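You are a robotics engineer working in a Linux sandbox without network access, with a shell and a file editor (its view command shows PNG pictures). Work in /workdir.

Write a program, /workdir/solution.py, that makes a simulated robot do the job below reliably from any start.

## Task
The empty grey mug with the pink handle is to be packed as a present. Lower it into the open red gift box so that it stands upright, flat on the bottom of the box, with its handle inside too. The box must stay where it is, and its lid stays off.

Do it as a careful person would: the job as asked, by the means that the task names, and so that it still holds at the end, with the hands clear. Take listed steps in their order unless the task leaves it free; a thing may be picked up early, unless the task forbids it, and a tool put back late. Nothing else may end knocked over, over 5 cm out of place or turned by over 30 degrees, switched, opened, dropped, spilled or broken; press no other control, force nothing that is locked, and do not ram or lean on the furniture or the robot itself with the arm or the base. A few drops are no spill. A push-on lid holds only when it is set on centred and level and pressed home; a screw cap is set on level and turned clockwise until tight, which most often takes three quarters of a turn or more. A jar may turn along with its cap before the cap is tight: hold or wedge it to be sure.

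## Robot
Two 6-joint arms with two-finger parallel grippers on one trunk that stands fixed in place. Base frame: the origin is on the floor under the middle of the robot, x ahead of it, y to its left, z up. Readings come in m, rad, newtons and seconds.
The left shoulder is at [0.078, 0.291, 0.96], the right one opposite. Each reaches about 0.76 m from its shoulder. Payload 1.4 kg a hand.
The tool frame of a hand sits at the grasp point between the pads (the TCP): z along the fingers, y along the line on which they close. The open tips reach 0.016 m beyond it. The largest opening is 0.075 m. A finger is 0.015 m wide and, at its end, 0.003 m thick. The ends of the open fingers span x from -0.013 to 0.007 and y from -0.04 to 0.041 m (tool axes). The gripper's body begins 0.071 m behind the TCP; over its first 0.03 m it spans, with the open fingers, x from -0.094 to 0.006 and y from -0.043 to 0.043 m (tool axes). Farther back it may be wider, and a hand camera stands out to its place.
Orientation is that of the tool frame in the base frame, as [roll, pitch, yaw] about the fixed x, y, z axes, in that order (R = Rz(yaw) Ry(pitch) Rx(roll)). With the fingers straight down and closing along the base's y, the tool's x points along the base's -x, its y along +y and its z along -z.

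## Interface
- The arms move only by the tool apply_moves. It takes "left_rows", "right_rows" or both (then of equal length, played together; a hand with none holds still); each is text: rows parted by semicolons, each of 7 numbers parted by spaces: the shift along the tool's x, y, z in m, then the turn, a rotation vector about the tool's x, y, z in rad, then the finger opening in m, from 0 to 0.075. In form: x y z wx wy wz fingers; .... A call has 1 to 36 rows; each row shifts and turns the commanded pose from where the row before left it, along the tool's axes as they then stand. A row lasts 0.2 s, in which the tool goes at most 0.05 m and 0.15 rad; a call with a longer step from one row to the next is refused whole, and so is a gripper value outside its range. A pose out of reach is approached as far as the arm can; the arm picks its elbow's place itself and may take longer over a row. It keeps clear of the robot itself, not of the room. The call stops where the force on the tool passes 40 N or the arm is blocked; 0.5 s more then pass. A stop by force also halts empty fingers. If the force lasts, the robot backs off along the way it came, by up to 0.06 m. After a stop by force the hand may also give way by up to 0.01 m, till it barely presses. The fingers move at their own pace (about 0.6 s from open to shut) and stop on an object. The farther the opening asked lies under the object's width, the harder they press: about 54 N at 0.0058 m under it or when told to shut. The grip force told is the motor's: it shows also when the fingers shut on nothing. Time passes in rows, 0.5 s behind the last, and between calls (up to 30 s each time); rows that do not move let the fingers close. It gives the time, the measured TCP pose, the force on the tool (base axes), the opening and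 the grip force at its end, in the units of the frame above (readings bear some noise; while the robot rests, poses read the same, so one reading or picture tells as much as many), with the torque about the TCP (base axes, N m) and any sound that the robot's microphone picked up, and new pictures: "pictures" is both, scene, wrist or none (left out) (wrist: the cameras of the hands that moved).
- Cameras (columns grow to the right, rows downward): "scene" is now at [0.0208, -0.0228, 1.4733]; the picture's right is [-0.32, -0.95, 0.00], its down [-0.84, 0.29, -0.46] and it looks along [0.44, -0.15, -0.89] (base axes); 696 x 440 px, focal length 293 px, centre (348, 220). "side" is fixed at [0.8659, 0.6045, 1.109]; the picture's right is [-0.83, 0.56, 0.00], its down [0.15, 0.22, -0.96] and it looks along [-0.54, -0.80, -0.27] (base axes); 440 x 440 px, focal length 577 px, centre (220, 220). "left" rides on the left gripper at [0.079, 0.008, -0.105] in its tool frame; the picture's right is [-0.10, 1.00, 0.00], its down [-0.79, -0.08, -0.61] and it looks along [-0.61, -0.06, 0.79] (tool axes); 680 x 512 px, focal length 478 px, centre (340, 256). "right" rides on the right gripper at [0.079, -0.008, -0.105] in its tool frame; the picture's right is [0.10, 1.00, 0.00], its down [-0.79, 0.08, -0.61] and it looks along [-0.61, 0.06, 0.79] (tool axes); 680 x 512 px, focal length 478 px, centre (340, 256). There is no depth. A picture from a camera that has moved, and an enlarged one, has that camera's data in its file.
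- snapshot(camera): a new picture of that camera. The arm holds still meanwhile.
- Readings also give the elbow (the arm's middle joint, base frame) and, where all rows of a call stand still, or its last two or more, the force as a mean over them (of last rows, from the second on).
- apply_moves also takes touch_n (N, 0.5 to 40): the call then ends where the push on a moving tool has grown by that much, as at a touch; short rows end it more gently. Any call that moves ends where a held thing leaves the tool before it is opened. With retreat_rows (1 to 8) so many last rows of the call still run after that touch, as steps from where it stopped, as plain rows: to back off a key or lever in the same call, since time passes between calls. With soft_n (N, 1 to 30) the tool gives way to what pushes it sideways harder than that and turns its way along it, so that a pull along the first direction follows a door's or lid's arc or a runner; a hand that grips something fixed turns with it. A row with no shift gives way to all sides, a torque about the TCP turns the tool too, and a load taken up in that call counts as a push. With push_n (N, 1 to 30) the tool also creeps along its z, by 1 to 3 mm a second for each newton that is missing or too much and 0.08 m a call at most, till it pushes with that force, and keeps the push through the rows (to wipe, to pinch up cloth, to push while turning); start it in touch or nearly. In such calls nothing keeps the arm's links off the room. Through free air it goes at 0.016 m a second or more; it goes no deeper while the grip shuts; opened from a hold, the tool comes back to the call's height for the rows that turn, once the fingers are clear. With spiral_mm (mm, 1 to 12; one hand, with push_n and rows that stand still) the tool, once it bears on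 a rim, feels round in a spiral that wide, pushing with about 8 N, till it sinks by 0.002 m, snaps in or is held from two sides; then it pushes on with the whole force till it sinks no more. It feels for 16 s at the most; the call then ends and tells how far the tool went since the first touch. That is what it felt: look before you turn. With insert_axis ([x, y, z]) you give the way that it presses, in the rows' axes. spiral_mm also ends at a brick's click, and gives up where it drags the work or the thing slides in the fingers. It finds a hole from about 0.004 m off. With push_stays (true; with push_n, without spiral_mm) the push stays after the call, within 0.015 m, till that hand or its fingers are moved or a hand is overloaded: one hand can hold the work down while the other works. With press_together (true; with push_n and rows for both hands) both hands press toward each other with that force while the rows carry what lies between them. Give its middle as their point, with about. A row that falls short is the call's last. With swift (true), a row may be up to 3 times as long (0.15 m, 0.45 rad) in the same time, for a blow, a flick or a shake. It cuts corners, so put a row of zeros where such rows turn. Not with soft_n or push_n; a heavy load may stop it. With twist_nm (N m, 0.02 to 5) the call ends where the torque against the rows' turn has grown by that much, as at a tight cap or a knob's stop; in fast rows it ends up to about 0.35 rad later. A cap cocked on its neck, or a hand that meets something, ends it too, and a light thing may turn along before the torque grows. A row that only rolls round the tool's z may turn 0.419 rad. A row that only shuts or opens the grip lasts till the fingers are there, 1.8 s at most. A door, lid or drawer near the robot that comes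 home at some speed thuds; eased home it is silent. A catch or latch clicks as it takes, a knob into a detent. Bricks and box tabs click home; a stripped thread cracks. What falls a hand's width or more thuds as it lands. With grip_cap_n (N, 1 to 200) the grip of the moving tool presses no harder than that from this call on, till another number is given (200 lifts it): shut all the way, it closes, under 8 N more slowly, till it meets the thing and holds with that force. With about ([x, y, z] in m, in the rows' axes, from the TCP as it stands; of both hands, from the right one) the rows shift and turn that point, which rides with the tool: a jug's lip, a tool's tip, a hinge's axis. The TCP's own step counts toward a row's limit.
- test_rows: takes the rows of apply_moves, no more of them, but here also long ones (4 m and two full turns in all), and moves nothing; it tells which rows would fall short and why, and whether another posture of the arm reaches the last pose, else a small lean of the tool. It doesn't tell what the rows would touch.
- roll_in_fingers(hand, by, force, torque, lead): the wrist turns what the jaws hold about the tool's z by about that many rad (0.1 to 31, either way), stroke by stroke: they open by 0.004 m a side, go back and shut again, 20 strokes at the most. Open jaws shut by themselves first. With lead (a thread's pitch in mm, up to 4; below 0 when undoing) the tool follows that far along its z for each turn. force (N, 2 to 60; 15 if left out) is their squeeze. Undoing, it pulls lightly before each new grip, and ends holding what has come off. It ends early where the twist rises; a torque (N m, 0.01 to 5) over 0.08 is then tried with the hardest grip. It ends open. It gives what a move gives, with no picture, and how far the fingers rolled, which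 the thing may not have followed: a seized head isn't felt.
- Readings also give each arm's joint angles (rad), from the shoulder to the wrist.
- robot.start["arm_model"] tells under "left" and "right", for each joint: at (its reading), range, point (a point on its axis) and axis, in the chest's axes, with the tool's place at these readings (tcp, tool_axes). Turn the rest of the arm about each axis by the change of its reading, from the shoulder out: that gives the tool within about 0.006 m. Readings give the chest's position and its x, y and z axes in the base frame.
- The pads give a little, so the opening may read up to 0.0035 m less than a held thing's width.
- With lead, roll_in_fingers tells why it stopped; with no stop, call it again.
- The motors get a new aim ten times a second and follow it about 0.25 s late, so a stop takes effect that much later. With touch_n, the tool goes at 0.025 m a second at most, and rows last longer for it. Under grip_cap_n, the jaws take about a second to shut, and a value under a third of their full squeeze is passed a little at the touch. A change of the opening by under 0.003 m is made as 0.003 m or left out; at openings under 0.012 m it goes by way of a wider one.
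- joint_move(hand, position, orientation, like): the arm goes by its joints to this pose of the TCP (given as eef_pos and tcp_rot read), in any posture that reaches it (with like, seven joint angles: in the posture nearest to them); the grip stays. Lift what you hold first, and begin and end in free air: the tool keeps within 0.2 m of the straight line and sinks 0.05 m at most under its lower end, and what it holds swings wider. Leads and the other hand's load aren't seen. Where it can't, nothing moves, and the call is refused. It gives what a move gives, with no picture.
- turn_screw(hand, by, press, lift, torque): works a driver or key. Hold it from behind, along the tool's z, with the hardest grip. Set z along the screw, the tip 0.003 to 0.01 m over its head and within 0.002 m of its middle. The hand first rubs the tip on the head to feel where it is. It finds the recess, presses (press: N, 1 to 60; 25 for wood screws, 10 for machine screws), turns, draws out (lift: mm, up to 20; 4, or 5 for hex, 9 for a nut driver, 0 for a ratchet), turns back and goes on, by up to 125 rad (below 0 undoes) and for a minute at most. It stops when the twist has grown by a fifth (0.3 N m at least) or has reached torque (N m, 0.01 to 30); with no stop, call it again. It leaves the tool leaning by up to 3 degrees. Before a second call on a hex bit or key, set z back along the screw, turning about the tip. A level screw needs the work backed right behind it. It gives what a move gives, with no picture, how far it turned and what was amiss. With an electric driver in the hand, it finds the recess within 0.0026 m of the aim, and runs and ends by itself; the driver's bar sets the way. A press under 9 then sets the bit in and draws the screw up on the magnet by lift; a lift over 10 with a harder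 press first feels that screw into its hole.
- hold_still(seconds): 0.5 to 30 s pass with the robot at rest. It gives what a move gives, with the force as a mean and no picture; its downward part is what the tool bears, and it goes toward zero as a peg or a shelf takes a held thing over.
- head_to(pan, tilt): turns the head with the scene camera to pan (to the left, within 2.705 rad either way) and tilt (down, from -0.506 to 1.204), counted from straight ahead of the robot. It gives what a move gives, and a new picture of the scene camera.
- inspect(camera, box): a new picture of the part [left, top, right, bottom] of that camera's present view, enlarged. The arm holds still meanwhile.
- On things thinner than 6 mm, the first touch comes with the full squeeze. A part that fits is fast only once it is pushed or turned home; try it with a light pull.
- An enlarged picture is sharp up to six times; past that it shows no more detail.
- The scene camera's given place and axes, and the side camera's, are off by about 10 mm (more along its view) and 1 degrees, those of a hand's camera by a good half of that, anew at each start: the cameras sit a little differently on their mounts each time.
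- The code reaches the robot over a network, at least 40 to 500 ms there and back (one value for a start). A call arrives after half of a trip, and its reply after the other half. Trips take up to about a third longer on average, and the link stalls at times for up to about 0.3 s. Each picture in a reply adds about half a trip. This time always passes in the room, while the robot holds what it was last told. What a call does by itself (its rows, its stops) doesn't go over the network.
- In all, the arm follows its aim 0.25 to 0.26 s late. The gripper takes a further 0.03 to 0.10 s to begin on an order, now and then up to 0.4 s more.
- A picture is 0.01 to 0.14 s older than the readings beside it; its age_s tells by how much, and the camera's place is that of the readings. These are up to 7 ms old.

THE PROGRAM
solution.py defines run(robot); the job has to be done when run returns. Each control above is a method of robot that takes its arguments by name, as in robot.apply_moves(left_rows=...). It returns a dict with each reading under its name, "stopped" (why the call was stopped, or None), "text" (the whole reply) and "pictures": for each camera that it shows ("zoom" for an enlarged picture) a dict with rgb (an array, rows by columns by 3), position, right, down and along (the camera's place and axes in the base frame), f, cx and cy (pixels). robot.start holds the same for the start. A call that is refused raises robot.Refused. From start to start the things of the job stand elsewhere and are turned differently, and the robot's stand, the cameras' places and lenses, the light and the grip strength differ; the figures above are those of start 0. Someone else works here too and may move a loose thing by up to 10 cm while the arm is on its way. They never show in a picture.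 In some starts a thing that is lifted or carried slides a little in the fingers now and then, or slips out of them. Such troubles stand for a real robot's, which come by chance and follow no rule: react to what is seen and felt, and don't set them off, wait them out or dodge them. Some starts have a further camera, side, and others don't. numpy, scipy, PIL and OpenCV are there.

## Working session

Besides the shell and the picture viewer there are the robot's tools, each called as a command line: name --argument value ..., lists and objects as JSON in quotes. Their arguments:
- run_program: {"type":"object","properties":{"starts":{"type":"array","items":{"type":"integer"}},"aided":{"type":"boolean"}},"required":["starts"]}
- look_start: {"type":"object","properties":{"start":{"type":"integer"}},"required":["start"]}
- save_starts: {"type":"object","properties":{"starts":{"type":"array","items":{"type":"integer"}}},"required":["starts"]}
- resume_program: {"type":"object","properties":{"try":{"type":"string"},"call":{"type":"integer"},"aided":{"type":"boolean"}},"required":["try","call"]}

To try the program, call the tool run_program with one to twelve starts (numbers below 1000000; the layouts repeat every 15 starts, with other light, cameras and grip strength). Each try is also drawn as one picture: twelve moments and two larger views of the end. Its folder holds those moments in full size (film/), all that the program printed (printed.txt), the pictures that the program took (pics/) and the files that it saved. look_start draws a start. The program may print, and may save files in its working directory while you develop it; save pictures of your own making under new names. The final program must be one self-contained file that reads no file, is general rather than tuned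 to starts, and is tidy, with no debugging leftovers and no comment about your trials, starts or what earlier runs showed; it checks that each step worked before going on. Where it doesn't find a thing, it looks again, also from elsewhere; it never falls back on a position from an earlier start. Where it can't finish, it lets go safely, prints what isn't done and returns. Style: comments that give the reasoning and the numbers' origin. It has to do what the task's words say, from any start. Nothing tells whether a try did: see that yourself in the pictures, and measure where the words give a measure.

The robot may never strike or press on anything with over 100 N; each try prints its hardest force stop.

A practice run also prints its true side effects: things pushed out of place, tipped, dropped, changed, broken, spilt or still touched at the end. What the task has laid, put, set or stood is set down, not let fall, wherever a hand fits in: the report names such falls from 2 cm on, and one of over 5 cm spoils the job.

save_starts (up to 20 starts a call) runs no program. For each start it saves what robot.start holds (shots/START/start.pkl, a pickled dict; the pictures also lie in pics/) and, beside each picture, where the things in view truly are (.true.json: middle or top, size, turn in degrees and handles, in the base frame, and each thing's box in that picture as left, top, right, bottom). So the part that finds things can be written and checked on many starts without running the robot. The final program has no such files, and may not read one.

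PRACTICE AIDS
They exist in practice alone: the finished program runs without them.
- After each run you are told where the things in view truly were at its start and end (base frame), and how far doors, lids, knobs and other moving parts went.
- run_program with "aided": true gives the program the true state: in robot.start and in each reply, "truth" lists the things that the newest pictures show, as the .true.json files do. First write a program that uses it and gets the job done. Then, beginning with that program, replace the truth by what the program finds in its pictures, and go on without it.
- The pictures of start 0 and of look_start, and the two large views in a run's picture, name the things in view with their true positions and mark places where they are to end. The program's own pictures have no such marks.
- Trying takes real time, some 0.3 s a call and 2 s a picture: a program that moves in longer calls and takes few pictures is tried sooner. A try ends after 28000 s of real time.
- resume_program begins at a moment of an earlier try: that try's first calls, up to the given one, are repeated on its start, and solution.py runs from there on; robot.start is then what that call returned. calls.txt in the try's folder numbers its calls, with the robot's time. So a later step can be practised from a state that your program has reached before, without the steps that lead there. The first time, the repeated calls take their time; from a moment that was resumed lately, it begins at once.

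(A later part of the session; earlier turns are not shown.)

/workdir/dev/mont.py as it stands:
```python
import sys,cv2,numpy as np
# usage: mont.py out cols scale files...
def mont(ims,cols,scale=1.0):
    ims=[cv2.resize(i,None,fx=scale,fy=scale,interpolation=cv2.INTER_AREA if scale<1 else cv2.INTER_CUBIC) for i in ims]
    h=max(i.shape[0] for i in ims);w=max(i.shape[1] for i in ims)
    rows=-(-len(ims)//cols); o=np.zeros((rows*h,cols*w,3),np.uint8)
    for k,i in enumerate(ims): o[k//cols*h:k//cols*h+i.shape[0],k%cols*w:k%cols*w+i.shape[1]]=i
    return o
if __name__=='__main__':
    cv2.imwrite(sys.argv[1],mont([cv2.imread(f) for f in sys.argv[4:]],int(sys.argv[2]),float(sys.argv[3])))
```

View /tmp/a.png

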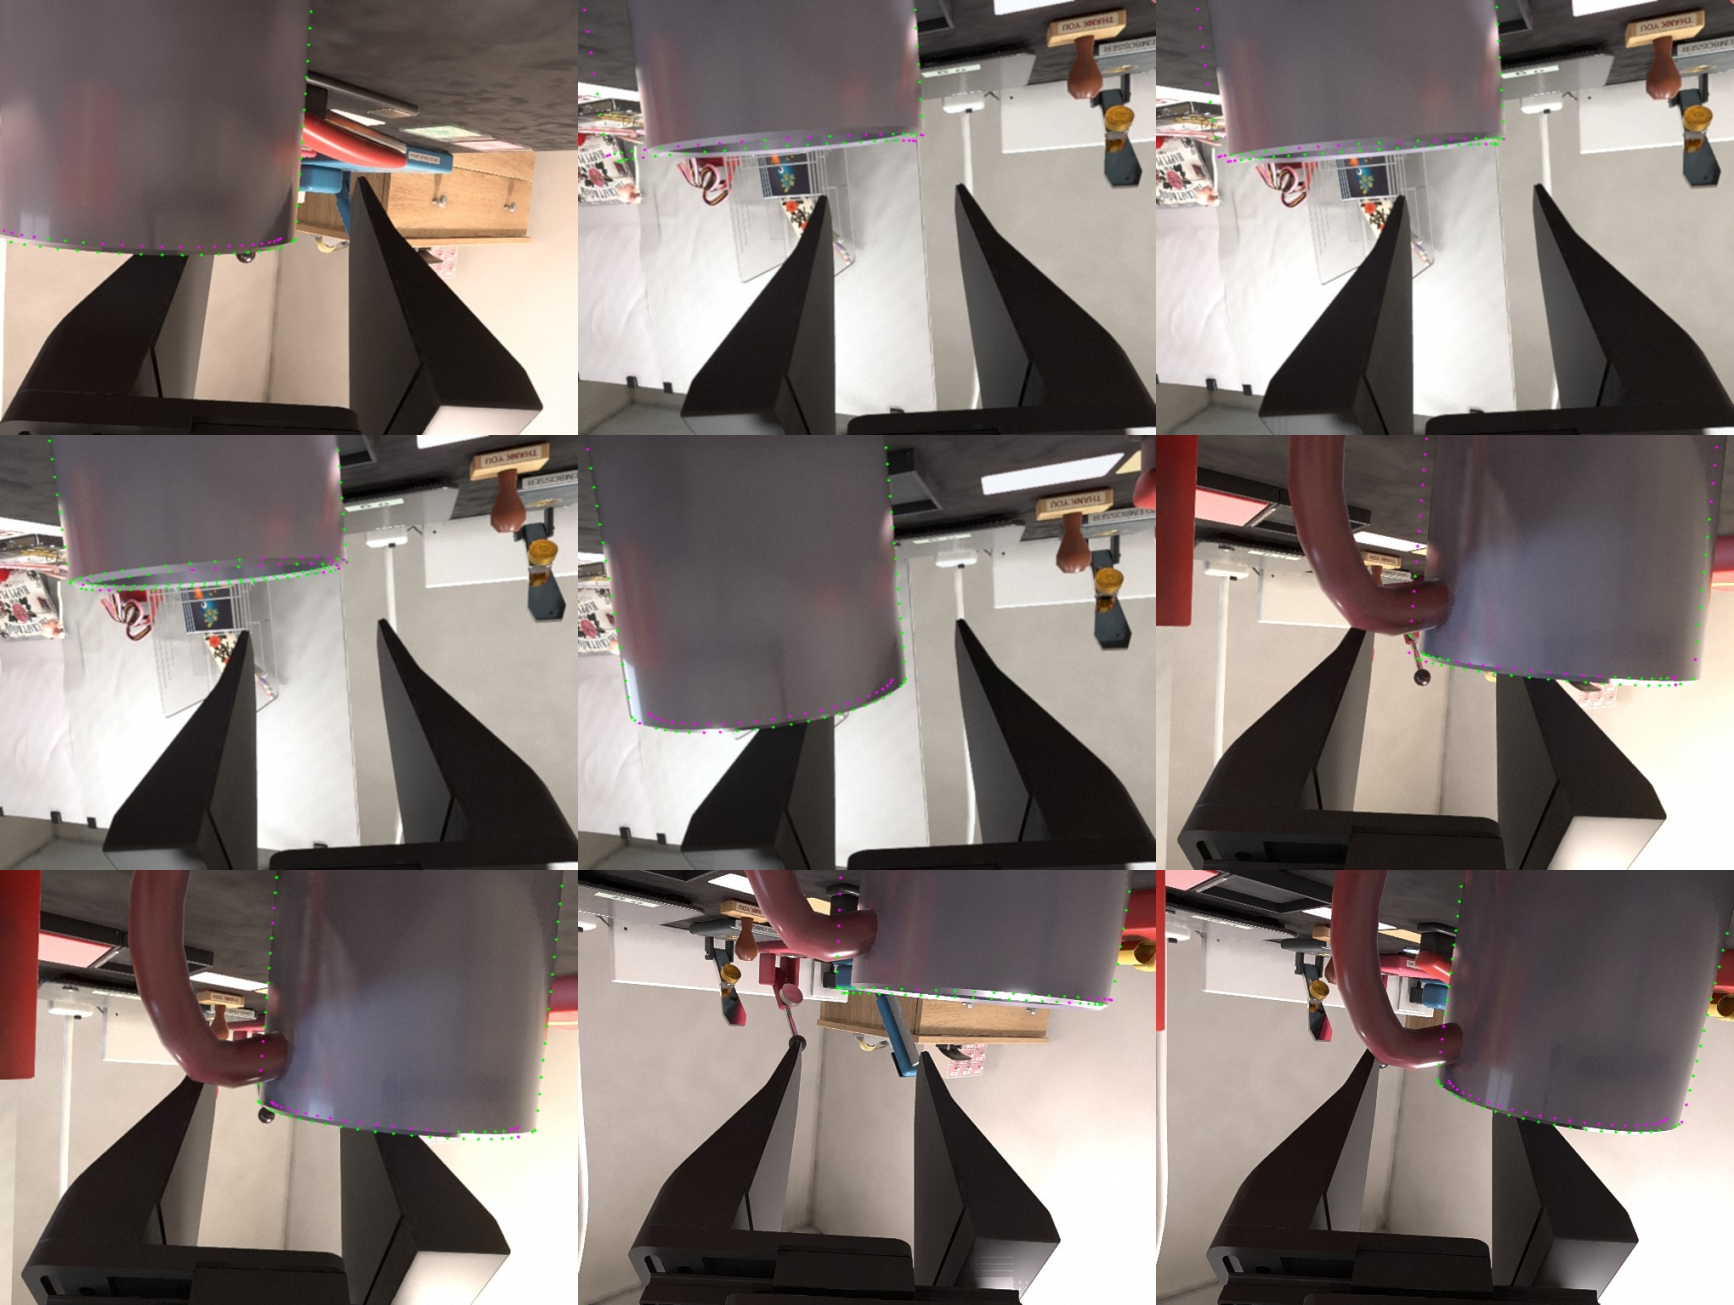

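```bash
cd /workdir; for s in 1 3 6; do echo == $s; grep -v "find_\|measure_mount\|survey |" runs/009_start$s/detail.txt | cut -c1-215 | head -64; done; ls runs/009_start{10,4,14,1}/table*; python3 dev/mont.py /tmp/a.png 4 0.9 runs/009_start10/table006.png runs/009_start4/table006.png runs/009_start14/table006.png runs/009_start1/table006.png
```

```text
== 1
 > survey packed False ('mug', [0.667, 0.09, 0.8], -133.0, 0, 0.75)
 > plan cost 15.9 left side 1 tilt 56 swing -12 handle -83 play 8.9
 > staging cost 9.0 left tilt 44 to [575.1, 74.1, 750.4] -151
fit007 c11 locate_hand | 0.97/136 | cam[-26.0, 4.0, 2.0] [1.8, 1.3, -1.2]
fit008 c13 locate_hand | 0.85/110 | cam[-2.0, -0.0, -1.0] [-0.1, -0.1, -0.3]
fit009 c16 locate_hand | 0.66/98 | cam[-0.0, 0.0, 0.0] [0.0, -0.0, 0.0]
  ## take trouble: the hand's camera doesn't find the mug where it was
Starting over: the hand's camera doesn't find the mug where it was.
 > survey packed False ('mug', [0.667, 0.09, 0.8], -133.0, 0, 0.75)
 > plan cost 25.4 left side 1 tilt 60 swing -8 handle -87 play 8.3
 > staging cost 10.3 left tilt 52 to [574.9, 74.1, 750.4] -147
fit014 c26 locate_hand | 1.00/114 | cam[1.0, 0.0, 4.0] [0.0, 0.0, 0.0]
fit015 c28 locate_hand | 0.93/109 | cam[-2.0, -1.0, 0.0] [-0.0, 0.0, -0.6]
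fit016 c31 locate_hand | 0.71/62 | cam[-0.0, 1.0, 2.0] [-0.1, 1.5, 0.2]
  ## take trouble: the hand's camera doesn't find the mug where it was
Starting over: the hand's camera doesn't find the mug where it was.
 > survey packed False ('mug', [0.667, 0.09, 0.8], -133.0, 0, 0.75)
 > plan cost 25.0 left side 1 tilt 60 swing -8 handle -87 play 8.3
 > staging cost 10.3 left tilt 52 to [575.0, 74.1, 750.4] -147
fit021 c41 locate_hand | 0.99/117 | cam[2.0, 2.0, 0.0] [0.1, -0.1, 0.5]
fit022 c43 locate_hand | 0.91/107 | cam[-1.0, -2.0, -0.0] [-0.1, -0.0, -0.6]
fit023 c46 locate_hand | 0.76/59 | cam[0.0, 1.0, 0.0] [0.1, 0.0, 0.3]
fit024 c51 check_grip | 0.81/53 p[657.7, 101.7, 750.9] y-113 l1.3 d[7.7, -2.4, 0.6]
 > take c51 t70 mug [658.0, 102.0, 751.0] inbox [186.4, 131.9, 1.3] yaw -144 lean 1.3 w 8.4 Fz 1.2 spare 45 TRUE mug [675.0, 87.0] y-126 tilt 2 foot -1 box [592.0, -109.0] y-150 clear -165
 > lift c52 t72 mug [652.0, 104.0, 758.0] inbox [182.6, 137.3, 8.3] yaw -144 lean 0.7 w 8.4 Fz -3.7 spare 41 TRUE mug [670.0, 90.0] y-126 tilt 1 foot 4 box [592.0, -109.0] y-150 clear -162
fit025 c54 check_grip | 0.84/56 p[656.8, 104.2, 773.4] y-113 l2.5 d[5.0, -0.4, 1.5]
   !! 55 apply_moves stopped in row 6 (left hand): the held thing left the tool; the commanded pose is now the measured one ['stopped in row 6 (left hand): the held thing left the tool; the commanded pose is now the
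  ## carry trouble: the left arm was stopped (stopped in row 6 (left hand): the held thing left the tool; the commanded pose is now the measured one)
Starting over: the left arm was stopped (stopped in row 6 (left hand): the held thing left the tool; the commanded pose is now the measured one).
 > survey packed False ('mug', [0.663, 0.103, 0.8], -136.0, 0, 0.75)
 > plan cost 24.6 left side 1 tilt 60 swing -16 handle -83 play 8.7
 > staging cost 8.9 left tilt 48 to [572.4, 70.9, 750.5] -155
fit030 c65 locate_hand | 0.97/121 | cam[1.0, 2.0, -1.0] [-0.0, 0.1, 0.4]
fit031 c67 locate_hand | 0.89/113 | cam[-1.0, -1.0, -0.0] [-0.1, -0.1, -0.5]
fit032 c70 locate_hand | 0.84/57 | cam[0.0, 0.0, 0.0] [0.1, -0.1, 0.1]
fit033 c75 check_grip | 0.81/58 p[649.9, 117.0, 752.0] y-116 l1.8 d[2.5, 1.1, 1.5]
 > take c75 t101 mug [650.0, 117.0, 752.0] inbox [187.0, 149.7, 2.5] yaw -146 lean 1.8 w 9.2 Fz 0.2 spare 41 TRUE mug [663.0, 105.0] y-135 tilt 1 foot -1 box [592.0, -109.0] y-150 clear -165
 > lift c76 t104 mug [647.0, 119.0, 767.0] inbox [185.6, 152.4, 17.7] yaw -147 lean 1.3 w 8.6 Fz -4.9 spare 38 TRUE mug [661.0, 108.0] y-135 tilt 2 foot 9 box [592.0, -109.0] y-150 clear -165
fit034 c78 check_grip | 0.82/60 p[648.4, 120.5, 775.2] y-116 l2.4 d[0.5, 1.6, -1.1]
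fit035 c80 check_grip | 0.83/63 p[583.5, 72.5, 774.3] y-153 l3.2 d[4.1, -3.9, -1.1]
 > carry c80 t108 mug [583.0, 73.0, 774.0] inbox [107.2, 144.9, 24.8] yaw 176 lean 3.2 w 7.8 Fz -4.9 spare 53 off [11.1, 1.6, -1.2] TRUE mug [586.0, 55.0] y-170 tilt 4 foot 15 box [592.0, -109.0] y-150 clear -118
 > let_go c93 t122 mug [571.0, 70.0, 796.0] inbox [95.1, 148.7, 46.7] yaw 175 lean 1.2 w 19.2 Fz -2.3 spare 38 TRUE mug [587.0, 44.0] y-161 tilt 0 foot 0 box [592.0, -109.0] y-150 clear -111
 > survey packed False ('mug', [0.587, 0.044, 0.8], -161.0, 0, 0.75)
 > plan cost 9.1 right side 1 tilt 52 swing 16 handle 169 play 11.6
fit040 c102 locate_hand | 0.97/104 | cam[-24.0, -8.0, 5.0] [2.2, -1.4, 2.9]
fit041 c104 locate_hand | 1.00/96 | cam[-7.0, 1.0, -3.0] [0.0, -0.1, 1.5]
fit042 c108 locate_hand | 0.89/62 | cam[-1.0, 0.0, 1.0] [0.1, 0.4, 0.4]
fit043 c112 check_grip | 0.76/63 p[578.1, 50.1, 750.2] y-141 l1.1 d[1.4, 1.9, -0.3]
 > take c112 t146 mug [578.0, 50.0, 750.0] inbox [92.5, 130.3, 0.7] yaw -172 lean 1.1 w 9.2 Fz 1.7 spare 33 TRUE mug [589.0, 44.0] y-159 tilt 0 foot 0 box [592.0, -109.0] y-150 clear -110
 > lift c113 t148 mug [572.0, 46.0, 755.0] inbox [84.9, 129.9, 5.8] yaw -172 lean 1.1 w 9.2 Fz -5.7 spare 30 TRUE mug [583.0, 41.0] y-159 tilt 2 foot 0 box [592.0, -109.0] y-150 clear -111
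fit044 c115 check_grip | 0.76/66 p[567.9, 43.4, 875.7] y-142 l1.6 d[-1.4, 0.6, -1.1]
fit045 c117 check_grip | 0.83/66 p[575.3, -104.1, 874.8] y166 l1.9 d[0.1, -0.0, -0.0]
 > carry c117 t154 mug [575.0, -104.0, 875.0] inbox [11.3, -1.0, 125.3] yaw 136 lean 1.9 w 9.2 Fz -3.3 spare 54 off [-0.1, 9.2, 3.1] TRUE mug [573.0, -119.0] y149 tilt 5 foot 119 box [592.0, -109.0] y-150 clear -10
fit046 c119 post_watcher | 0.96/107 | cam[-14.0, -29.0, -4.0] [0.1, 0.6, 0.8]
fit047 c121 post_watcher | 0.95/107 | cam[-1.0, -3.0, 0.0] [-0.2, -0.0, -0.2]
fit048 c123 watch | 0.95/91 0.97/108 p[565.3, -109.1, 749.5] y30 l0.0 d[0.2, -0.0, 0.0] | 0.62/55 0.48/122 p[563.1, -122.8, 872.4] y171 l4.1 d[-12.1, -18.6, -2.7] | cam[1.0, 1.0, -0.0] [-0.1, -0.0, -0.2]
 > watch c123 t161 mug [563.0, -123.0, 872.0] inbox [-8.8, -10.7, 122.9] yaw 140 lean 4.1 w 9.2 Fz -3.0 spare 54 TRUE mug [573.0, -119.0] y149 tilt 5 foot 120 box [592.0, -109.0] y-150 clear -10
fit049 c126 check_grip | 0.82/60 p[579.2, -113.8, 870.2] y165 l0.6 d[2.8, -0.9, -2.4]
 > steer c126 t164 mug [579.0, -114.0, 870.0] inbox [9.6, -11.1, 120.8] yaw 135 lean 0.6 w 8.4 Fz -4.7 spare 22 off [3.4, -0.5, -1.4] TRUE mug [590.0, -113.0] y145 tilt 5 foot 115 box [592.0, -109.0] y-150 clear 2
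fit050 c128 watch | 0.95/73 0.97/108 p[565.3, -109.0, 749.5] y30 l0.0 d[-0.0, 0.1, 0.0] | 0.07/15 0.50/117 p[576.1, -118.4, 868.9] y163 l1.1 d[-3.1, -4.6, -1.3] | cam[1.0, 0.0, 0.0] [0.0, 0.0, -0.2]
  ## watch trouble: I can't see the mug where it should be
Starting over: I can't see the mug where it should be.
fit051 c131 check_grip | 0.80/59 p[577.2, -114.3, 874.5] y165 l1.0 d[-0.6, -0.0, -0.0]
fit052 c133 check_grip | 0.73/60 p[579.3, -113.5, 883.1] y165 l0.8 d[0.2, 0.0, 0.0]
== 3
 > survey packed False ('mug', [0.509, -0.052, 0.8], -131.0, 0, 0.75) ('box', [0.599, -0.411, 0.798], 46.0, 0, 0.75)
 > plan cost 1.8 right side -1 tilt 40 swing 16 handle -156 play 12.9
fit007 c10 locate_hand | 0.96/123 | cam[6.0, 2.0, 3.0] [-1.3, -0.5, -1.3]
fit008 c12 locate_hand | 0.96/106 | cam[-1.0, 0.0, -0.0] [0.1, 0.0, 0.3]
fit009 c15 locate_hand | 0.82/107 | cam[-0.0, 0.0, 0.0] [0.1, -0.0, 0.1]
fit010 c18 check_grip | 0.83/96 p[529.0, -36.9, 750.7] y-111 l0.4 d[1.9, 3.2, 0.2]
 > take c18 t24 mug [529.0, -37.0, 751.0] inbox [213.0, 315.7, 1.2] yaw -157 lean 0.4 w 7.0 Fz 2.4 spare 96 TRUE mug [510.0, -48.0] y-135 tilt 0 foot 0 box [599.0, -411.0] y46 clear -295
 > lift c19 t26 mug [527.0, -41.0, 758.0] inbox [208.0, 314.2, 8.3] yaw -157 lean 0.8 w 7.0 Fz -5.0 spare 93 TRUE mug [507.0, -52.0] y-135 tilt 1 foot 5 box [599.0, -411.0] y46 clear -294
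fit011 c21 check_grip | 0.84/96 p[524.8, -42.8, 871.1] y-112 l0.7 d[-0.1, -0.7, 0.0]
fit012 c23 check_grip | 0.92/96 p[616.2, -397.9, 876.9] y-179 l2.0 d[0.1, -0.1, -0.0]
 > carry c23 t34 mug [616.0, -398.0, 877.0] inbox [16.8, 0.3, 127.4] yaw 135 lean 2.0 w 7.0 Fz -3.1 spare 50 off [-0.7, 11.7, 5.2] TRUE mug [596.0, -384.0] y158 tilt 3 foot 124 box [599.0, -411.0] y46 clear -4
fit013 c25 post_watcher | 0.94/112 | cam[7.0, -8.0, 8.0] [0.7, -4.3, -1.3]
fit014 c27 post_watcher | 0.91/118 | cam[-2.0, -2.0, -1.0] [0.1, -0.0, -0.4]
fit015 c29 watch | 0.89/87 0.92/113 p[604.4, -410.1, 749.5] y45 l0.0 d[-0.2, 0.0, 0.0] | 0.76/153 0.94/136 p[620.5, -388.8, 876.2] y177 l2.6 d[4.2, 9.4, -0.8] | cam[-1.0, -0.0, -1.0] [-0.0, -0.1, 0.0]
 > watch c29 t41 mug [620.0, -389.0, 876.0] inbox [26.4, 3.5, 126.7] yaw 132 lean 2.6 w 7.0 Fz -3.8 spare 49 TRUE mug [597.0, -385.0] y158 tilt 3 foot 124 box [599.0, -411.0] y46 clear -4
fit016 c34 check_grip | 0.94/96 p[615.7, -409.8, 869.4] y-180 l0.4 d[-0.2, -0.2, -0.1]
 > steer c34 t47 mug [616.0, -410.0, 869.0] inbox [8.1, -7.9, 119.9] yaw 135 lean 0.4 w 7.0 Fz -5.4 spare 39 off [-0.8, -0.1, -2.3] TRUE mug [594.0, -406.0] y160 tilt 1 foot 119 box [599.0, -411.0] y46 clear 12
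fit017 c36 watch | 0.83/93 0.93/110 p[604.6, -410.1, 749.5] y45 l0.0 d[0.2, -0.0, 0.0] | 0.81/139 0.88/162 p[616.3, -410.1, 869.1] y180 l0.6 d[0.6, -0.3, -0.3] | cam[0.0, -0.0, -0.0] [-0.0, -0.2, 0.1]
 > watch c36 t47 mug [616.0, -410.0, 869.0] inbox [8.3, -8.3, 119.6] yaw 135 lean 0.6 w 7.0 Fz -5.4 spare 39 TRUE mug [594.0, -406.0] y160 tilt 1 foot 119 box [599.0, -411.0] y46 clear 12
fit018 c42 check_grip | 0.94/96 p[616.7, -409.3, 854.8] y-180 l0.3 d[0.1, -0.0, -0.0]
 > steer c42 t53 mug [617.0, -409.0, 855.0] inbox [9.1, -8.0, 105.3] yaw 135 lean 0.3 w 7.0 Fz -2.3 spare 50 off [-0.0, 0.5, 1.1] TRUE mug [593.0, -405.0] y160 tilt 0 foot 105 box [599.0, -411.0] y46 clear 13
fit019 c44 watch | 0.82/89 0.93/107 p[604.6, -410.2, 749.5] y45 l0.0 d[-0.0, -0.0, 0.0] | 0.80/142 0.90/163 p[616.0, -409.1, 854.1] y-180 l0.2 d[-0.6, 0.2, -0.7] | cam[0.0, 0.0, -1.0] [-0.1, -0.2, 0.0]
 > watch c44 t53 mug [616.0, -409.0, 854.0] inbox [8.8, -7.4, 104.6] yaw 135 lean 0.2 w 7.0 Fz -2.3 spare 50 TRUE mug [593.0, -405.0] y160 tilt 0 foot 105 box [599.0, -411.0] y46 clear 13
fit020 c50 check_grip | 0.93/95 p[616.3, -410.0, 814.1] y-180 l0.2 d[-0.0, -0.1, -0.0]
 > steer c50 t60 mug [616.0, -410.0, 814.0] inbox [8.4, -8.2, 64.6] yaw 135 lean 0.2 w 7.0 Fz -1.1 spare 65 off [-0.4, -0.1, 0.6] TRUE mug [594.0, -406.0] y160 tilt 0 foot 66 box [599.0, -411.0] y46 clear 12
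fit021 c52 watch | 0.77/71 0.89/108 p[603.8, -409.6, 749.5] y45 l0.0 d[-0.7, 0.5, -0.0] | 0.83/139 0.89/145 p[615.9, -410.7, 815.9] y180 l0.3 d[-0.4, -0.7, 1.9] | cam[-0.0, 1.0, 1.0] [0.1, -0.1, 0.1]
 > watch c52 t60 mug [616.0, -411.0, 816.0] inbox [7.7, -9.3, 66.4] yaw 135 lean 0.3 w 7.0 Fz -1.1 spare 65 TRUE mug [594.0, -406.0] y160 tilt 0 foot 66 box [599.0, -411.0] y46 clear 12
fit022 c57 check_grip | 0.95/87 p[629.4, -405.1, 773.3] y-180 l0.7 d[13.7, 3.3, -2.0]
 > steer c57 t66 mug [629.0, -405.0, 773.0] inbox [21.2, -15.0, 23.8] yaw 135 lean 0.7 w 7.0 Fz -1.5 spare 77 off [13.5, 4.2, -2.2] TRUE mug [593.0, -405.0] y161 tilt 0 foot 24 box [599.0, -411.0] y46 clear 13
fit023 c59 watch | 0.76/63 0.91/108 p[603.4, -409.2, 749.5] y46 l0.0 d[-0.5, 0.4, -0.0] | 0.80/114 0.30/110 p[618.6, -411.2, 771.4] y-180 l0.3 d[-10.7, -6.1, -1.9] | cam[-1.0, -0.0, 1.0] [0.2, -0.1, 0.1]
  ## watch trouble: I can't see the mug where it should be
Starting over: I can't see the mug where it should be.
fit024 c70 check_grip | 0.94/96 p[614.1, -408.3, 847.0] y-180 l0.2 d[-13.4, -3.4, 2.0]
 > steer c70 t84 mug [614.0, -408.0, 847.0] inbox [8.1, -6.4, 97.5] yaw 135 lean 0.2 w 7.0 Fz -5.9 spare 54 off [-14.2, -3.3, 0.8] TRUE mug [592.0, -404.0] y161 tilt 1 foot 96 box [599.0, -411.0] y46 clear 12
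fit025 c72 check_grip | 0.93/95 p[614.5, -407.8, 874.4] y-180 l0.1 d[-0.1, 0.0, 0.0]
fit026 c74 check_grip | 0.84/95 p[533.4, -53.4, 884.2] y-112 l3.0 d[0.0, -0.0, -0.0]
 > carry c74 t91 mug [533.0, -53.0, 884.0] inbox [204.0, 300.3, 134.7] yaw -157 lean 3.0 w 7.0 Fz -8.0 spare 39 off [6.3, -13.3, 11.5] TRUE mug [519.0, -67.0] y-131 tilt 4 foot 130 box [599.0, -411.0] y46 clear -277
fit027 c85 check_grip | 0.85/97 p[528.3, -38.3, 771.2] y-111 l0.4 d[0.2, 0.9, -0.1]
 > steer c85 t104 mug [528.0, -38.0, 771.0] inbox [211.2, 314.6, 21.7] yaw -157 lean 0.4 w 7.0 Fz -0.2 spare 76 off [1.2, 1.8, 0.7] TRUE mug [516.0, -56.0] y-131 tilt 1 foot 19 box [599.0, -411.0] y46 clear -287
 > let_go c94 t116 mug [518.0, -43.0, 788.0] inbox [200.6, 318.8, 38.7] yaw -157 lean 2.6 w 18.8 Fz -2.3 spare 66 TRUE mug [518.0, -56.0] y-131 tilt 0 foot 0 box [599.0, -411.0] y46 clear -285
 > survey packed False ('mug', [0.518, -0.056, 0.8], -131.0, 0, 0.75) ('box', [0.599, -0.411, 0.798], 46.0, 0, 0.75)
 > plan cost 1.8 right side -1 tilt 40 swing 8 handle -147 play 12.7
fit032 c103 locate_hand | 0.97/125 | cam[3.0, -0.0, 3.0] [-1.2, 0.5, -0.8]
fit033 c105 locate_hand | 0.94/105 | cam[1.0, -3.0, -1.0] [0.1, -0.0, -0.8]
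fit034 c108 locate_hand | 0.80/107 | cam[0.0, 0.0, 1.0] [0.0, -0.0, 0.0]
fit035 c111 check_grip | 0.82/96 p[538.4, -41.3, 750.9] y-111 l0.9 d[2.4, 3.0, 0.4]
 > take c111 t141 mug [538.0, -41.0, 751.0] inbox [216.5, 306.1, 1.4] yaw -156 lean 0.9 w 7.0 Fz 2.6 spare 94 TRUE mug [519.0, -53.0] y-135 tilt 1 foot -1 box [599.0, -411.0] y46 clear -285
 > lift c112 t143 mug [535.0, -44.0, 760.0] inbox [211.9, 306.3, 10.0] yaw -157 lean 1.1 w 7.0 Fz -5.4 spare 89 TRUE mug [516.0, -56.0] y-135 tilt 1 foot 6 box [599.0, -411.0] y46 clear -285
fit036 c114 check_grip | 0.84/96 p[532.8, -46.0, 872.1] y-111 l1.0 d[-0.2, -0.3, 0.1]
fit037 c116 check_grip | 0.88/96 p[616.5, -397.9, 879.1] y-178 l2.3 d[-0.1, 0.1, 0.0]
 > carry c116 t151 mug [616.0, -398.0, 879.0] inbox [17.3, 0.1, 129.6] yaw 137 lean 2.3 w 7.0 Fz -0.4 spare 49 off [0.1, 11.4, 7.4] TRUE mug [597.0, -385.0] y158 tilt 3 foot 126 box [599.0, -411.0] y46 clear -4
fit038 c118 post_watcher | 0.85/124 | cam[-1.0, 1.0, -1.0] [-0.7, 0.3, 0.4]
fit039 c120 post_watcher | 0.85/124 | cam[1.0, 1.0, -0.0] [0.0, 0.1, -0.1]
fit040 c122 watch | 0.88/80 0.85/124 p[604.2, -410.3, 749.5] y45 l0.0 d[-0.2, 0.1, 0.0] | 0.79/139 0.93/136 p[620.7, -388.8, 877.4] y178 l3.1 d[4.9, 9.5, -0.8] | cam[-1.0, -0.0, -1.0] [-0.0, -0.1, 0.1]
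 > watch c122 t158 mug [621.0, -389.0, 877.0] inbox [26.8, 3.3, 127.8] yaw 132 lean 3.1 w 7.0 Fz -1.3 spare 50 TRUE mug [596.0, -385.0] y158 tilt 3 foot 125 box [599.0, -411.0] y46 clear -3
fit041 c124 check_grip | 0.90/96 p[615.6, -409.1, 872.5] y-179 l0.3 d[0.2, 0.0, 0.1]
 > steer c124 t160 mug [616.0, -409.0, 873.0] inbox [8.8, -7.3, 123.0] yaw 135 lean 0.3 w 7.0 Fz -6.0 spare 42 off [-0.4, 0.3, 0.8] TRUE mug [593.0, -404.0] y161 tilt 0 foot 124 box [599.0, -411.0] y46 clear 12
fit042 c126 watch | 0.83/90 0.89/116 p[604.3, -410.4, 749.5] y45 l0.0 d[0.1, -0.1, 0.0] | 0.87/86 0.91/135 p[616.9, -409.2, 872.6] y180 l0.2 d[1.3, -0.1, 0.0] | cam[-0.0, -0.0, -0.0] [-0.1, -0.1, -0.0]
 > watch c126 t160 mug [617.0, -409.0, 873.0] inbox [9.7, -8.1, 123.0] yaw 134 lean 0.2 w 7.0 Fz -6.0 spare 42 TRUE mug [594.0, -405.0] y161 tilt 0 foot 123 box [599.0, -411.0] y46 clear 12
fit043 c129 check_grip | 0.92/96 p[617.0, -409.8, 853.3] y-179 l0.3 d[0.1, -0.0, 0.0]
 > steer c129 t164 mug [617.0, -410.0, 853.0] inbox [9.3, -8.6, 103.7] yaw 136 lean 0.3 w 7.0 Fz -2.4 spare 48 off [0.9, -0.2, -0.5] TRUE mug [593.0, -406.0] y163 tilt 1 foot 104 box [599.0, -411.0] y46 clear 12
fit044 c131 watch | 0.80/83 0.94/108 p[604.4, -410.4, 749.5] y45 l0.0 d[0.1, -0.0, 0.0] | 0.89/83 0.90/161 p[615.1, -409.3, 853.3] y-179 l0.7 d[-1.9, 0.4, 0.0] | cam[0.0, -0.0, -0.0] [-0.1, -0.1, -0.1]
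 > watch c131 t164 mug [615.0, -409.0, 853.0] inbox [8.3, -6.9, 103.8] yaw 136 lean 0.7 w 7.0 Fz -2.4 spare 48 TRUE mug [593.0, -406.0] y163 tilt 1 foot 104 box [599.0, -411.0] y46 clear 12
fit045 c139 check_grip | 0.93/88 p[629.7, -407.7, 807.7] y-179 l0.7 d[14.9, 1.4, -2.1]
== 6
 > survey packed False ('mug', [0.632, 0.111, 0.8], -91.0, 0, 0.75)
 > plan cost 30.1 left side 1 tilt 64 swing -32 handle -21 play 8.2
 > staging cost 2.2 left tilt 36 to [525.9, 5.1, 750.2] -117
fit007 c10 locate_hand | 0.95/118 | cam[-8.0, 4.0, -0.0] [-1.5, 6.1, 0.4]
fit008 c12 locate_hand | 0.85/111 | cam[-3.0, -1.0, -2.0] [-0.1, -0.2, -0.6]
fit009 c15 locate_hand | 0.92/112 | cam[-1.0, 1.0, 0.0] [-0.1, -0.1, 0.2]
fit010 c18 check_grip | 0.85/95 p[618.5, 122.9, 750.6] y-70 l0.3 d[2.6, -2.2, 0.4]
 > take c18 t22 mug [618.0, 123.0, 751.0] inbox [293.9, 32.1, 0.8] yaw -144 lean 0.3 w 6.5 Fz 0.8 spare 56 TRUE mug [636.0, 111.0] y-87 tilt 0 foot 0 box [581.0, -166.0] y164 clear -278
 > lift c19 t24 mug [615.0, 125.0, 763.0] inbox [295.5, 35.9, 13.3] yaw -144 lean 1.0 w 6.5 Fz -4.8 spare 50 TRUE mug [633.0, 113.0] y-87 tilt 1 foot 9 box [581.0, -166.0] y164 clear -279
fit011 c21 check_grip | 0.89/93 p[612.6, 127.5, 768.2] y-71 l1.5 d[-0.5, -0.1, 0.1]
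fit012 c23 check_grip | 0.83/93 p[613.3, 126.4, 775.2] y-71 l1.5 d[-0.1, -0.0, -0.0]
   !! 24 apply_moves stopped in row 16 (left hand): the held thing left the tool; the commanded pose is now the measured one ['stopped in row 16 (left hand): the held thing left the tool; the commanded pose is now t
  ## carry trouble: the left arm was stopped (stopped in row 16 (left hand): the held thing left the tool; the commanded pose is now the measured one)
Starting over: the left arm was stopped (stopped in row 16 (left hand): the held thing left the tool; the commanded pose is now the measured one).
 > survey packed False ('mug', [0.549, 0.024, 0.8], -128.0, 0, 0.75)
 > plan cost 3.2 right side -1 tilt 48 swing 4 handle -146 play 12.8
fit017 c33 locate_hand | 0.89/128 | cam[-9.0, -11.0, -3.0] [-2.4, 4.0, -0.0]
fit018 c35 locate_hand | 0.94/109 | cam[-1.0, -2.0, -0.0] [-0.1, 0.1, -0.2]
fit019 c39 locate_hand | 0.76/91 | cam[-0.0, -0.0, 0.0] [0.0, -0.1, 0.1]
fit020 c44 check_grip | 0.84/67 p[547.3, 36.4, 751.0] y-108 l0.6 d[3.5, 2.1, 0.7]
 > take c44 t55 mug [547.0, 36.0, 751.0] inbox [191.8, 75.3, 1.4] yaw 179 lean 0.6 w 8.6 Fz 0.6 spare 80 TRUE mug [550.0, 27.0] y-132 tilt 1 foot 0 box [581.0, -166.0] y164 clear -173
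 > lift c45 t57 mug [548.0, 34.0, 762.0] inbox [189.8, 74.3, 12.5] yaw 178 lean 0.2 w 8.6 Fz -4.8 spare 75 TRUE mug [550.0, 26.0] y-132 tilt 0 foot 8 box [581.0, -166.0] y164 clear -172
fit021 c47 check_grip | 0.90/67 p[545.6, 32.0, 870.7] y-108 l0.5 d[0.3, -0.6, -0.3]
fit022 c49 check_grip | 0.72/87 p[582.5, -155.6, 876.6] y-151 l3.8 d[7.0, 0.9, -0.0]
 > carry c49 t63 mug [583.0, -156.0, 877.0] inbox [17.4, -12.5, 126.9] yaw 135 lean 3.8 w 7.3 Fz -2.7 spare 96 off [6.2, 7.4, 4.7] TRUE mug [581.0, -158.0] y-178 tilt 3 foot 119 box [581.0, -166.0] y164 clear 6
fit023 c51 post_watcher | 0.97/101 | cam[-21.0, -10.0, 3.0] [-4.9, 3.6, 2.2]
fit024 c53 post_watcher | 0.95/115 | cam[-1.0, -1.0, -1.0] [-0.3, 0.1, -0.3]
fit025 c55 watch | 0.99/77 0.96/110 p[565.8, -168.6, 749.7] y74 l0.0 d[0.1, 0.3, 0.0] | 0.91/140 0.90/136 p[586.9, -160.3, 872.3] y-158 l3.1 d[4.4, -4.3, -4.2] | cam[-0.0, 0.0, -0.0] [-0.1, 0.0, 0.1]
 > watch c55 t70 mug [587.0, -160.0, 872.0] inbox [13.8, -18.0, 122.7] yaw 128 lean 3.1 w 7.3 Fz -2.2 spare 97 TRUE mug [581.0, -158.0] y-178 tilt 3 foot 119 box [581.0, -166.0] y164 clear 6
fit026 c60 check_grip | 0.78/87 p[577.4, -163.6, 874.1] y-152 l0.2 d[0.2, 0.0, 0.0]
 > steer c60 t74 mug [577.0, -164.0, 874.0] inbox [8.0, -9.8, 124.4] yaw 134 lean 0.2 w 7.3 Fz -3.4 spare 89 off [1.1, -0.2, 2.2] TRUE mug [574.0, -163.0] y-172 tilt 1 foot 125 box [581.0, -166.0] y164 clear 12
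fit027 c62 watch | 0.99/80 0.97/116 p[565.8, -168.7, 749.7] y74 l0.0 d[-0.0, -0.1, 0.0] | 0.94/132 0.96/134 p[577.9, -161.6, 875.8] y-152 l0.8 d[0.5, 2.0, 1.8] | cam[0.0, -0.0, -0.0] [0.0, 0.1, 0.0]
 > watch c62 t74 mug [578.0, -162.0, 876.0] inbox [10.1, -9.6, 126.2] yaw 134 lean 0.8 w 7.3 Fz -3.4 spare 89 TRUE mug [574.0, -163.0] y-172 tilt 1 foot 125 box [581.0, -166.0] y164 clear 12
fit028 c65 check_grip | 0.78/87 p[575.2, -163.2, 853.1] y-152 l0.3 d[0.0, -0.0, 0.0]
 > steer c65 t77 mug [575.0, -163.0, 853.0] inbox [7.9, -7.5, 103.4] yaw 134 lean 0.3 w 7.3 Fz -0.1 spare 98 off [-1.1, 0.3, -0.8] TRUE mug [572.0, -164.0] y-172 tilt 1 foot 103 box [581.0, -166.0] y164 clear 12
fit029 c67 watch | 0.99/74 0.96/103 p[565.8, -168.7, 749.7] y74 l0.0 d[0.0, -0.0, 0.0] | 0.92/130 0.80/162 p[575.4, -163.6, 853.2] y-152 l0.3 d[0.1, -0.4, 0.1] | cam[0.0, 0.0, -0.0] [-0.0, -0.0, 0.0]
 > watch c67 t77 mug [575.0, -164.0, 853.0] inbox [7.5, -7.7, 103.6] yaw 134 lean 0.3 w 7.3 Fz -0.1 spare 98 TRUE mug [572.0, -164.0] y-172 tilt 1 foot 103 box [581.0, -166.0] y164 clear 12
fit030 c72 check_grip | 0.82/87 p[586.2, -157.7, 812.6] y-152 l0.2 d[9.8, 6.0, -1.1]
 > steer c72 t81 mug [586.0, -158.0, 813.0] inbox [16.3, -16.5, 62.9] yaw 134 lean 0.2 w 7.0 Fz -1.3 spare 114 off [9.9, 5.8, -1.1] TRUE mug [573.0, -165.0] y-172 tilt 0 foot 64 box [581.0, -166.0] y164 clear 13
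fit031 c74 watch | 0.98/66 0.95/103 p[565.0, -168.6, 749.7] y74 l0.0 d[-0.8, 0.1, 0.0] | 0.91/124 0.90/146 p[576.2, -164.5, 815.0] y-152 l0.0 d[-10.0, -6.8, 2.4] | cam[-1.0, 0.0, 0.0] [0.0, 0.0, -0.0]
 > watch c74 t81 mug [576.0, -164.0, 815.0] inbox [7.1, -9.5, 65.4] yaw 134 lean 0.0 w 7.0 Fz -1.3 spare 114 TRUE mug [573.0, -165.0] y-172 tilt 0 foot 64 box [581.0, -166.0] y164 clear 13
fit032 c79 check_grip | 0.82/84 p[566.7, -165.8, 775.9] y-152 l0.3 d[-9.8, -6.0, 1.1]
 > steer c79 t86 mug [567.0, -166.0, 776.0] inbox [3.1, -0.8, 26.2] yaw 134 lean 0.3 w 7.0 Fz 0.5 spare 126 off [-9.8, -5.7, 0.2] TRUE mug [573.0, -160.0] y-172 tilt 0 foot 24 box [581.0, -166.0] y164 clear 9
fit033 c81 watch | 1.00/61 0.90/103 p[565.0, -168.7, 749.7] y74 l0.0 d[-0.0, -0.1, 0.0] | 0.94/99 0.87/116 p[574.9, -160.1, 775.1] y-152 l0.5 d[8.2, 5.7, -0.8] | cam[0.0, -0.0, 1.0] [0.1, -0.0, -0.2]
 > watch c81 t86 mug [575.0, -160.0, 775.0] inbox [11.0, -7.1, 25.4] yaw 134 lean 0.5 w 7.0 Fz 0.5 spare 126 TRUE mug [573.0, -160.0] y-172 tilt 0 foot 24 box [581.0, -166.0] y164 clear 9
 > let_go c91 t97 mug [572.0, -162.0, 789.0] inbox [8.6, -4.6, 39.2] yaw 134 lean 2.0 w 19.2 Fz -2.2 spare 117 TRUE mug [578.0, -157.0] y-177 tilt 0 foot 4 box [581.0, -166.0] y164 clear 7
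 > survey packed True ('mug', [0.578, -0.157, 0.804], -177.0, 0, 0.754)
Done: the mug stands in the box, handle inside, and the hands are clear.
calls 97 cpu 12
runs/009_start1/table006.png
runs/009_start1/table013.png
runs/009_start1/table020.png
runs/009_start1/table029.png
runs/009_start1/table058.png
runs/009_start10/table006.png
runs/009_start10/table016.png
runs/009_start10/table026.png
runs/009_start10/table033.png
runs/009_start10/table040.png
runs/009_start10/table047.png
runs/009_start14/table006.png
runs/009_start14/table013.png
runs/009_start14/table019.png
runs/009_start14/table025.png
runs/009_start14/table032.png
runs/009_start14/table038.png
runs/009_start4/table006.png
```

```bash
cd /workdir && ls && wc -l src/*.py && cat src/10_head.py
```

```text
build.sh
dev
pics
runs
shots
show_truth.py
solution.py
src
start0
   84 src/10_head.py
  487 src/20_vision.py
  177 src/30_arm.py
  195 src/40_plan.py
  348 src/50_job.py
 1291 total
"""Pack the grey mug into the open red gift box."""
import itertools

import cv2
import numpy as np
from scipy.interpolate import CubicSpline
from scipy.spatial import ConvexHull
from scipy.spatial.transform import Rotation

# ---------------------------------------------------------------------------
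# Shapes, in m, measured on the things themselves.  The origin of mug and box is
# the middle of the foot, z is up, and the mug's handle points along its x.
# ---------------------------------------------------------------------------
TABLE_Z = 0.75                      # a first guess; the fit may move it
MUG_H, MUG_R, MUG_BORE = 0.100, 0.0403, 0.0363
MUG_RIM = [(MUG_R, 0.0987), (0.0383, MUG_H), (MUG_BORE, 0.0987)]     # its section (radius, z)
MUG_FOOT = [(0.0393, 0.0037), (0.0355, 0.0)]                        # that of the foot's bevel
HANDLE_PATH = [(0.042, 0.0855), (0.055, 0.0878), (0.0665, 0.0775), (0.0725, 0.056),
               (0.068, 0.0335), (0.056, 0.023), (0.042, 0.018)]  # the tube's middle (x, z)
HANDLE_TUBE = 0.0056                # the tube's radius
BOX_H, BOX_OUT = 0.0962, 0.0645     # height and half width of the red outside
BOX_LINING = 0.0639                 # half width of the white lining at the rim
BOX_ROOM, BOX_FLOOR = 0.062, 0.004  # half width of the free room, height of its floor

UP = np.array([0.0, 0.0, 1.0])
DEG = np.pi / 180
FIXED = 1e-6                        # the doubt of what a fit must leave alone


def turn(vector):
    return Rotation.from_rotvec(vector).as_matrix()


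def turn_vector(R):
    return Rotation.from_matrix(R).as_rotvec()


def unit(v):
    return v / np.maximum(np.linalg.norm(v, axis=-1, keepdims=True), 1e-12)


def heading(angle):
    """The level unit vector(s) at this angle from x."""
    return np.stack([np.cos(angle), np.sin(angle), np.zeros_like(angle, float)], -1)


def wrap(angle):
    return (angle + np.pi) % (2 * np.pi) - np.pi


class Pose:
    """A place p and axes R (as columns)."""

    def __init__(self, p, R):
        self.p, self.R = np.array(p, float), np.array(R, float)

    def __matmul__(self, other):
        return Pose(self.p + self.R @ other.p, self.R @ other.R)

    def inv(self):
        return Pose(-self.p @ self.R, self.R.T)

    def outward(self, points):
        return self.p + np.asarray(points) @ self.R.T

    def inward(self, points):
        return (np.asarray(points) - self.p) @ self.R

    def shifted(self, by):
        return Pose(self.p + by, self.R)

    @property
    def yaw(self):
        return np.arctan2(self.R[1, 0], self.R[0, 0])

    @property
    def lean(self):
        return np.arccos(np.clip(self.R[2, 2], -1, 1))


def upright(p, yaw):
    return Pose(p, turn(yaw * UP))
```

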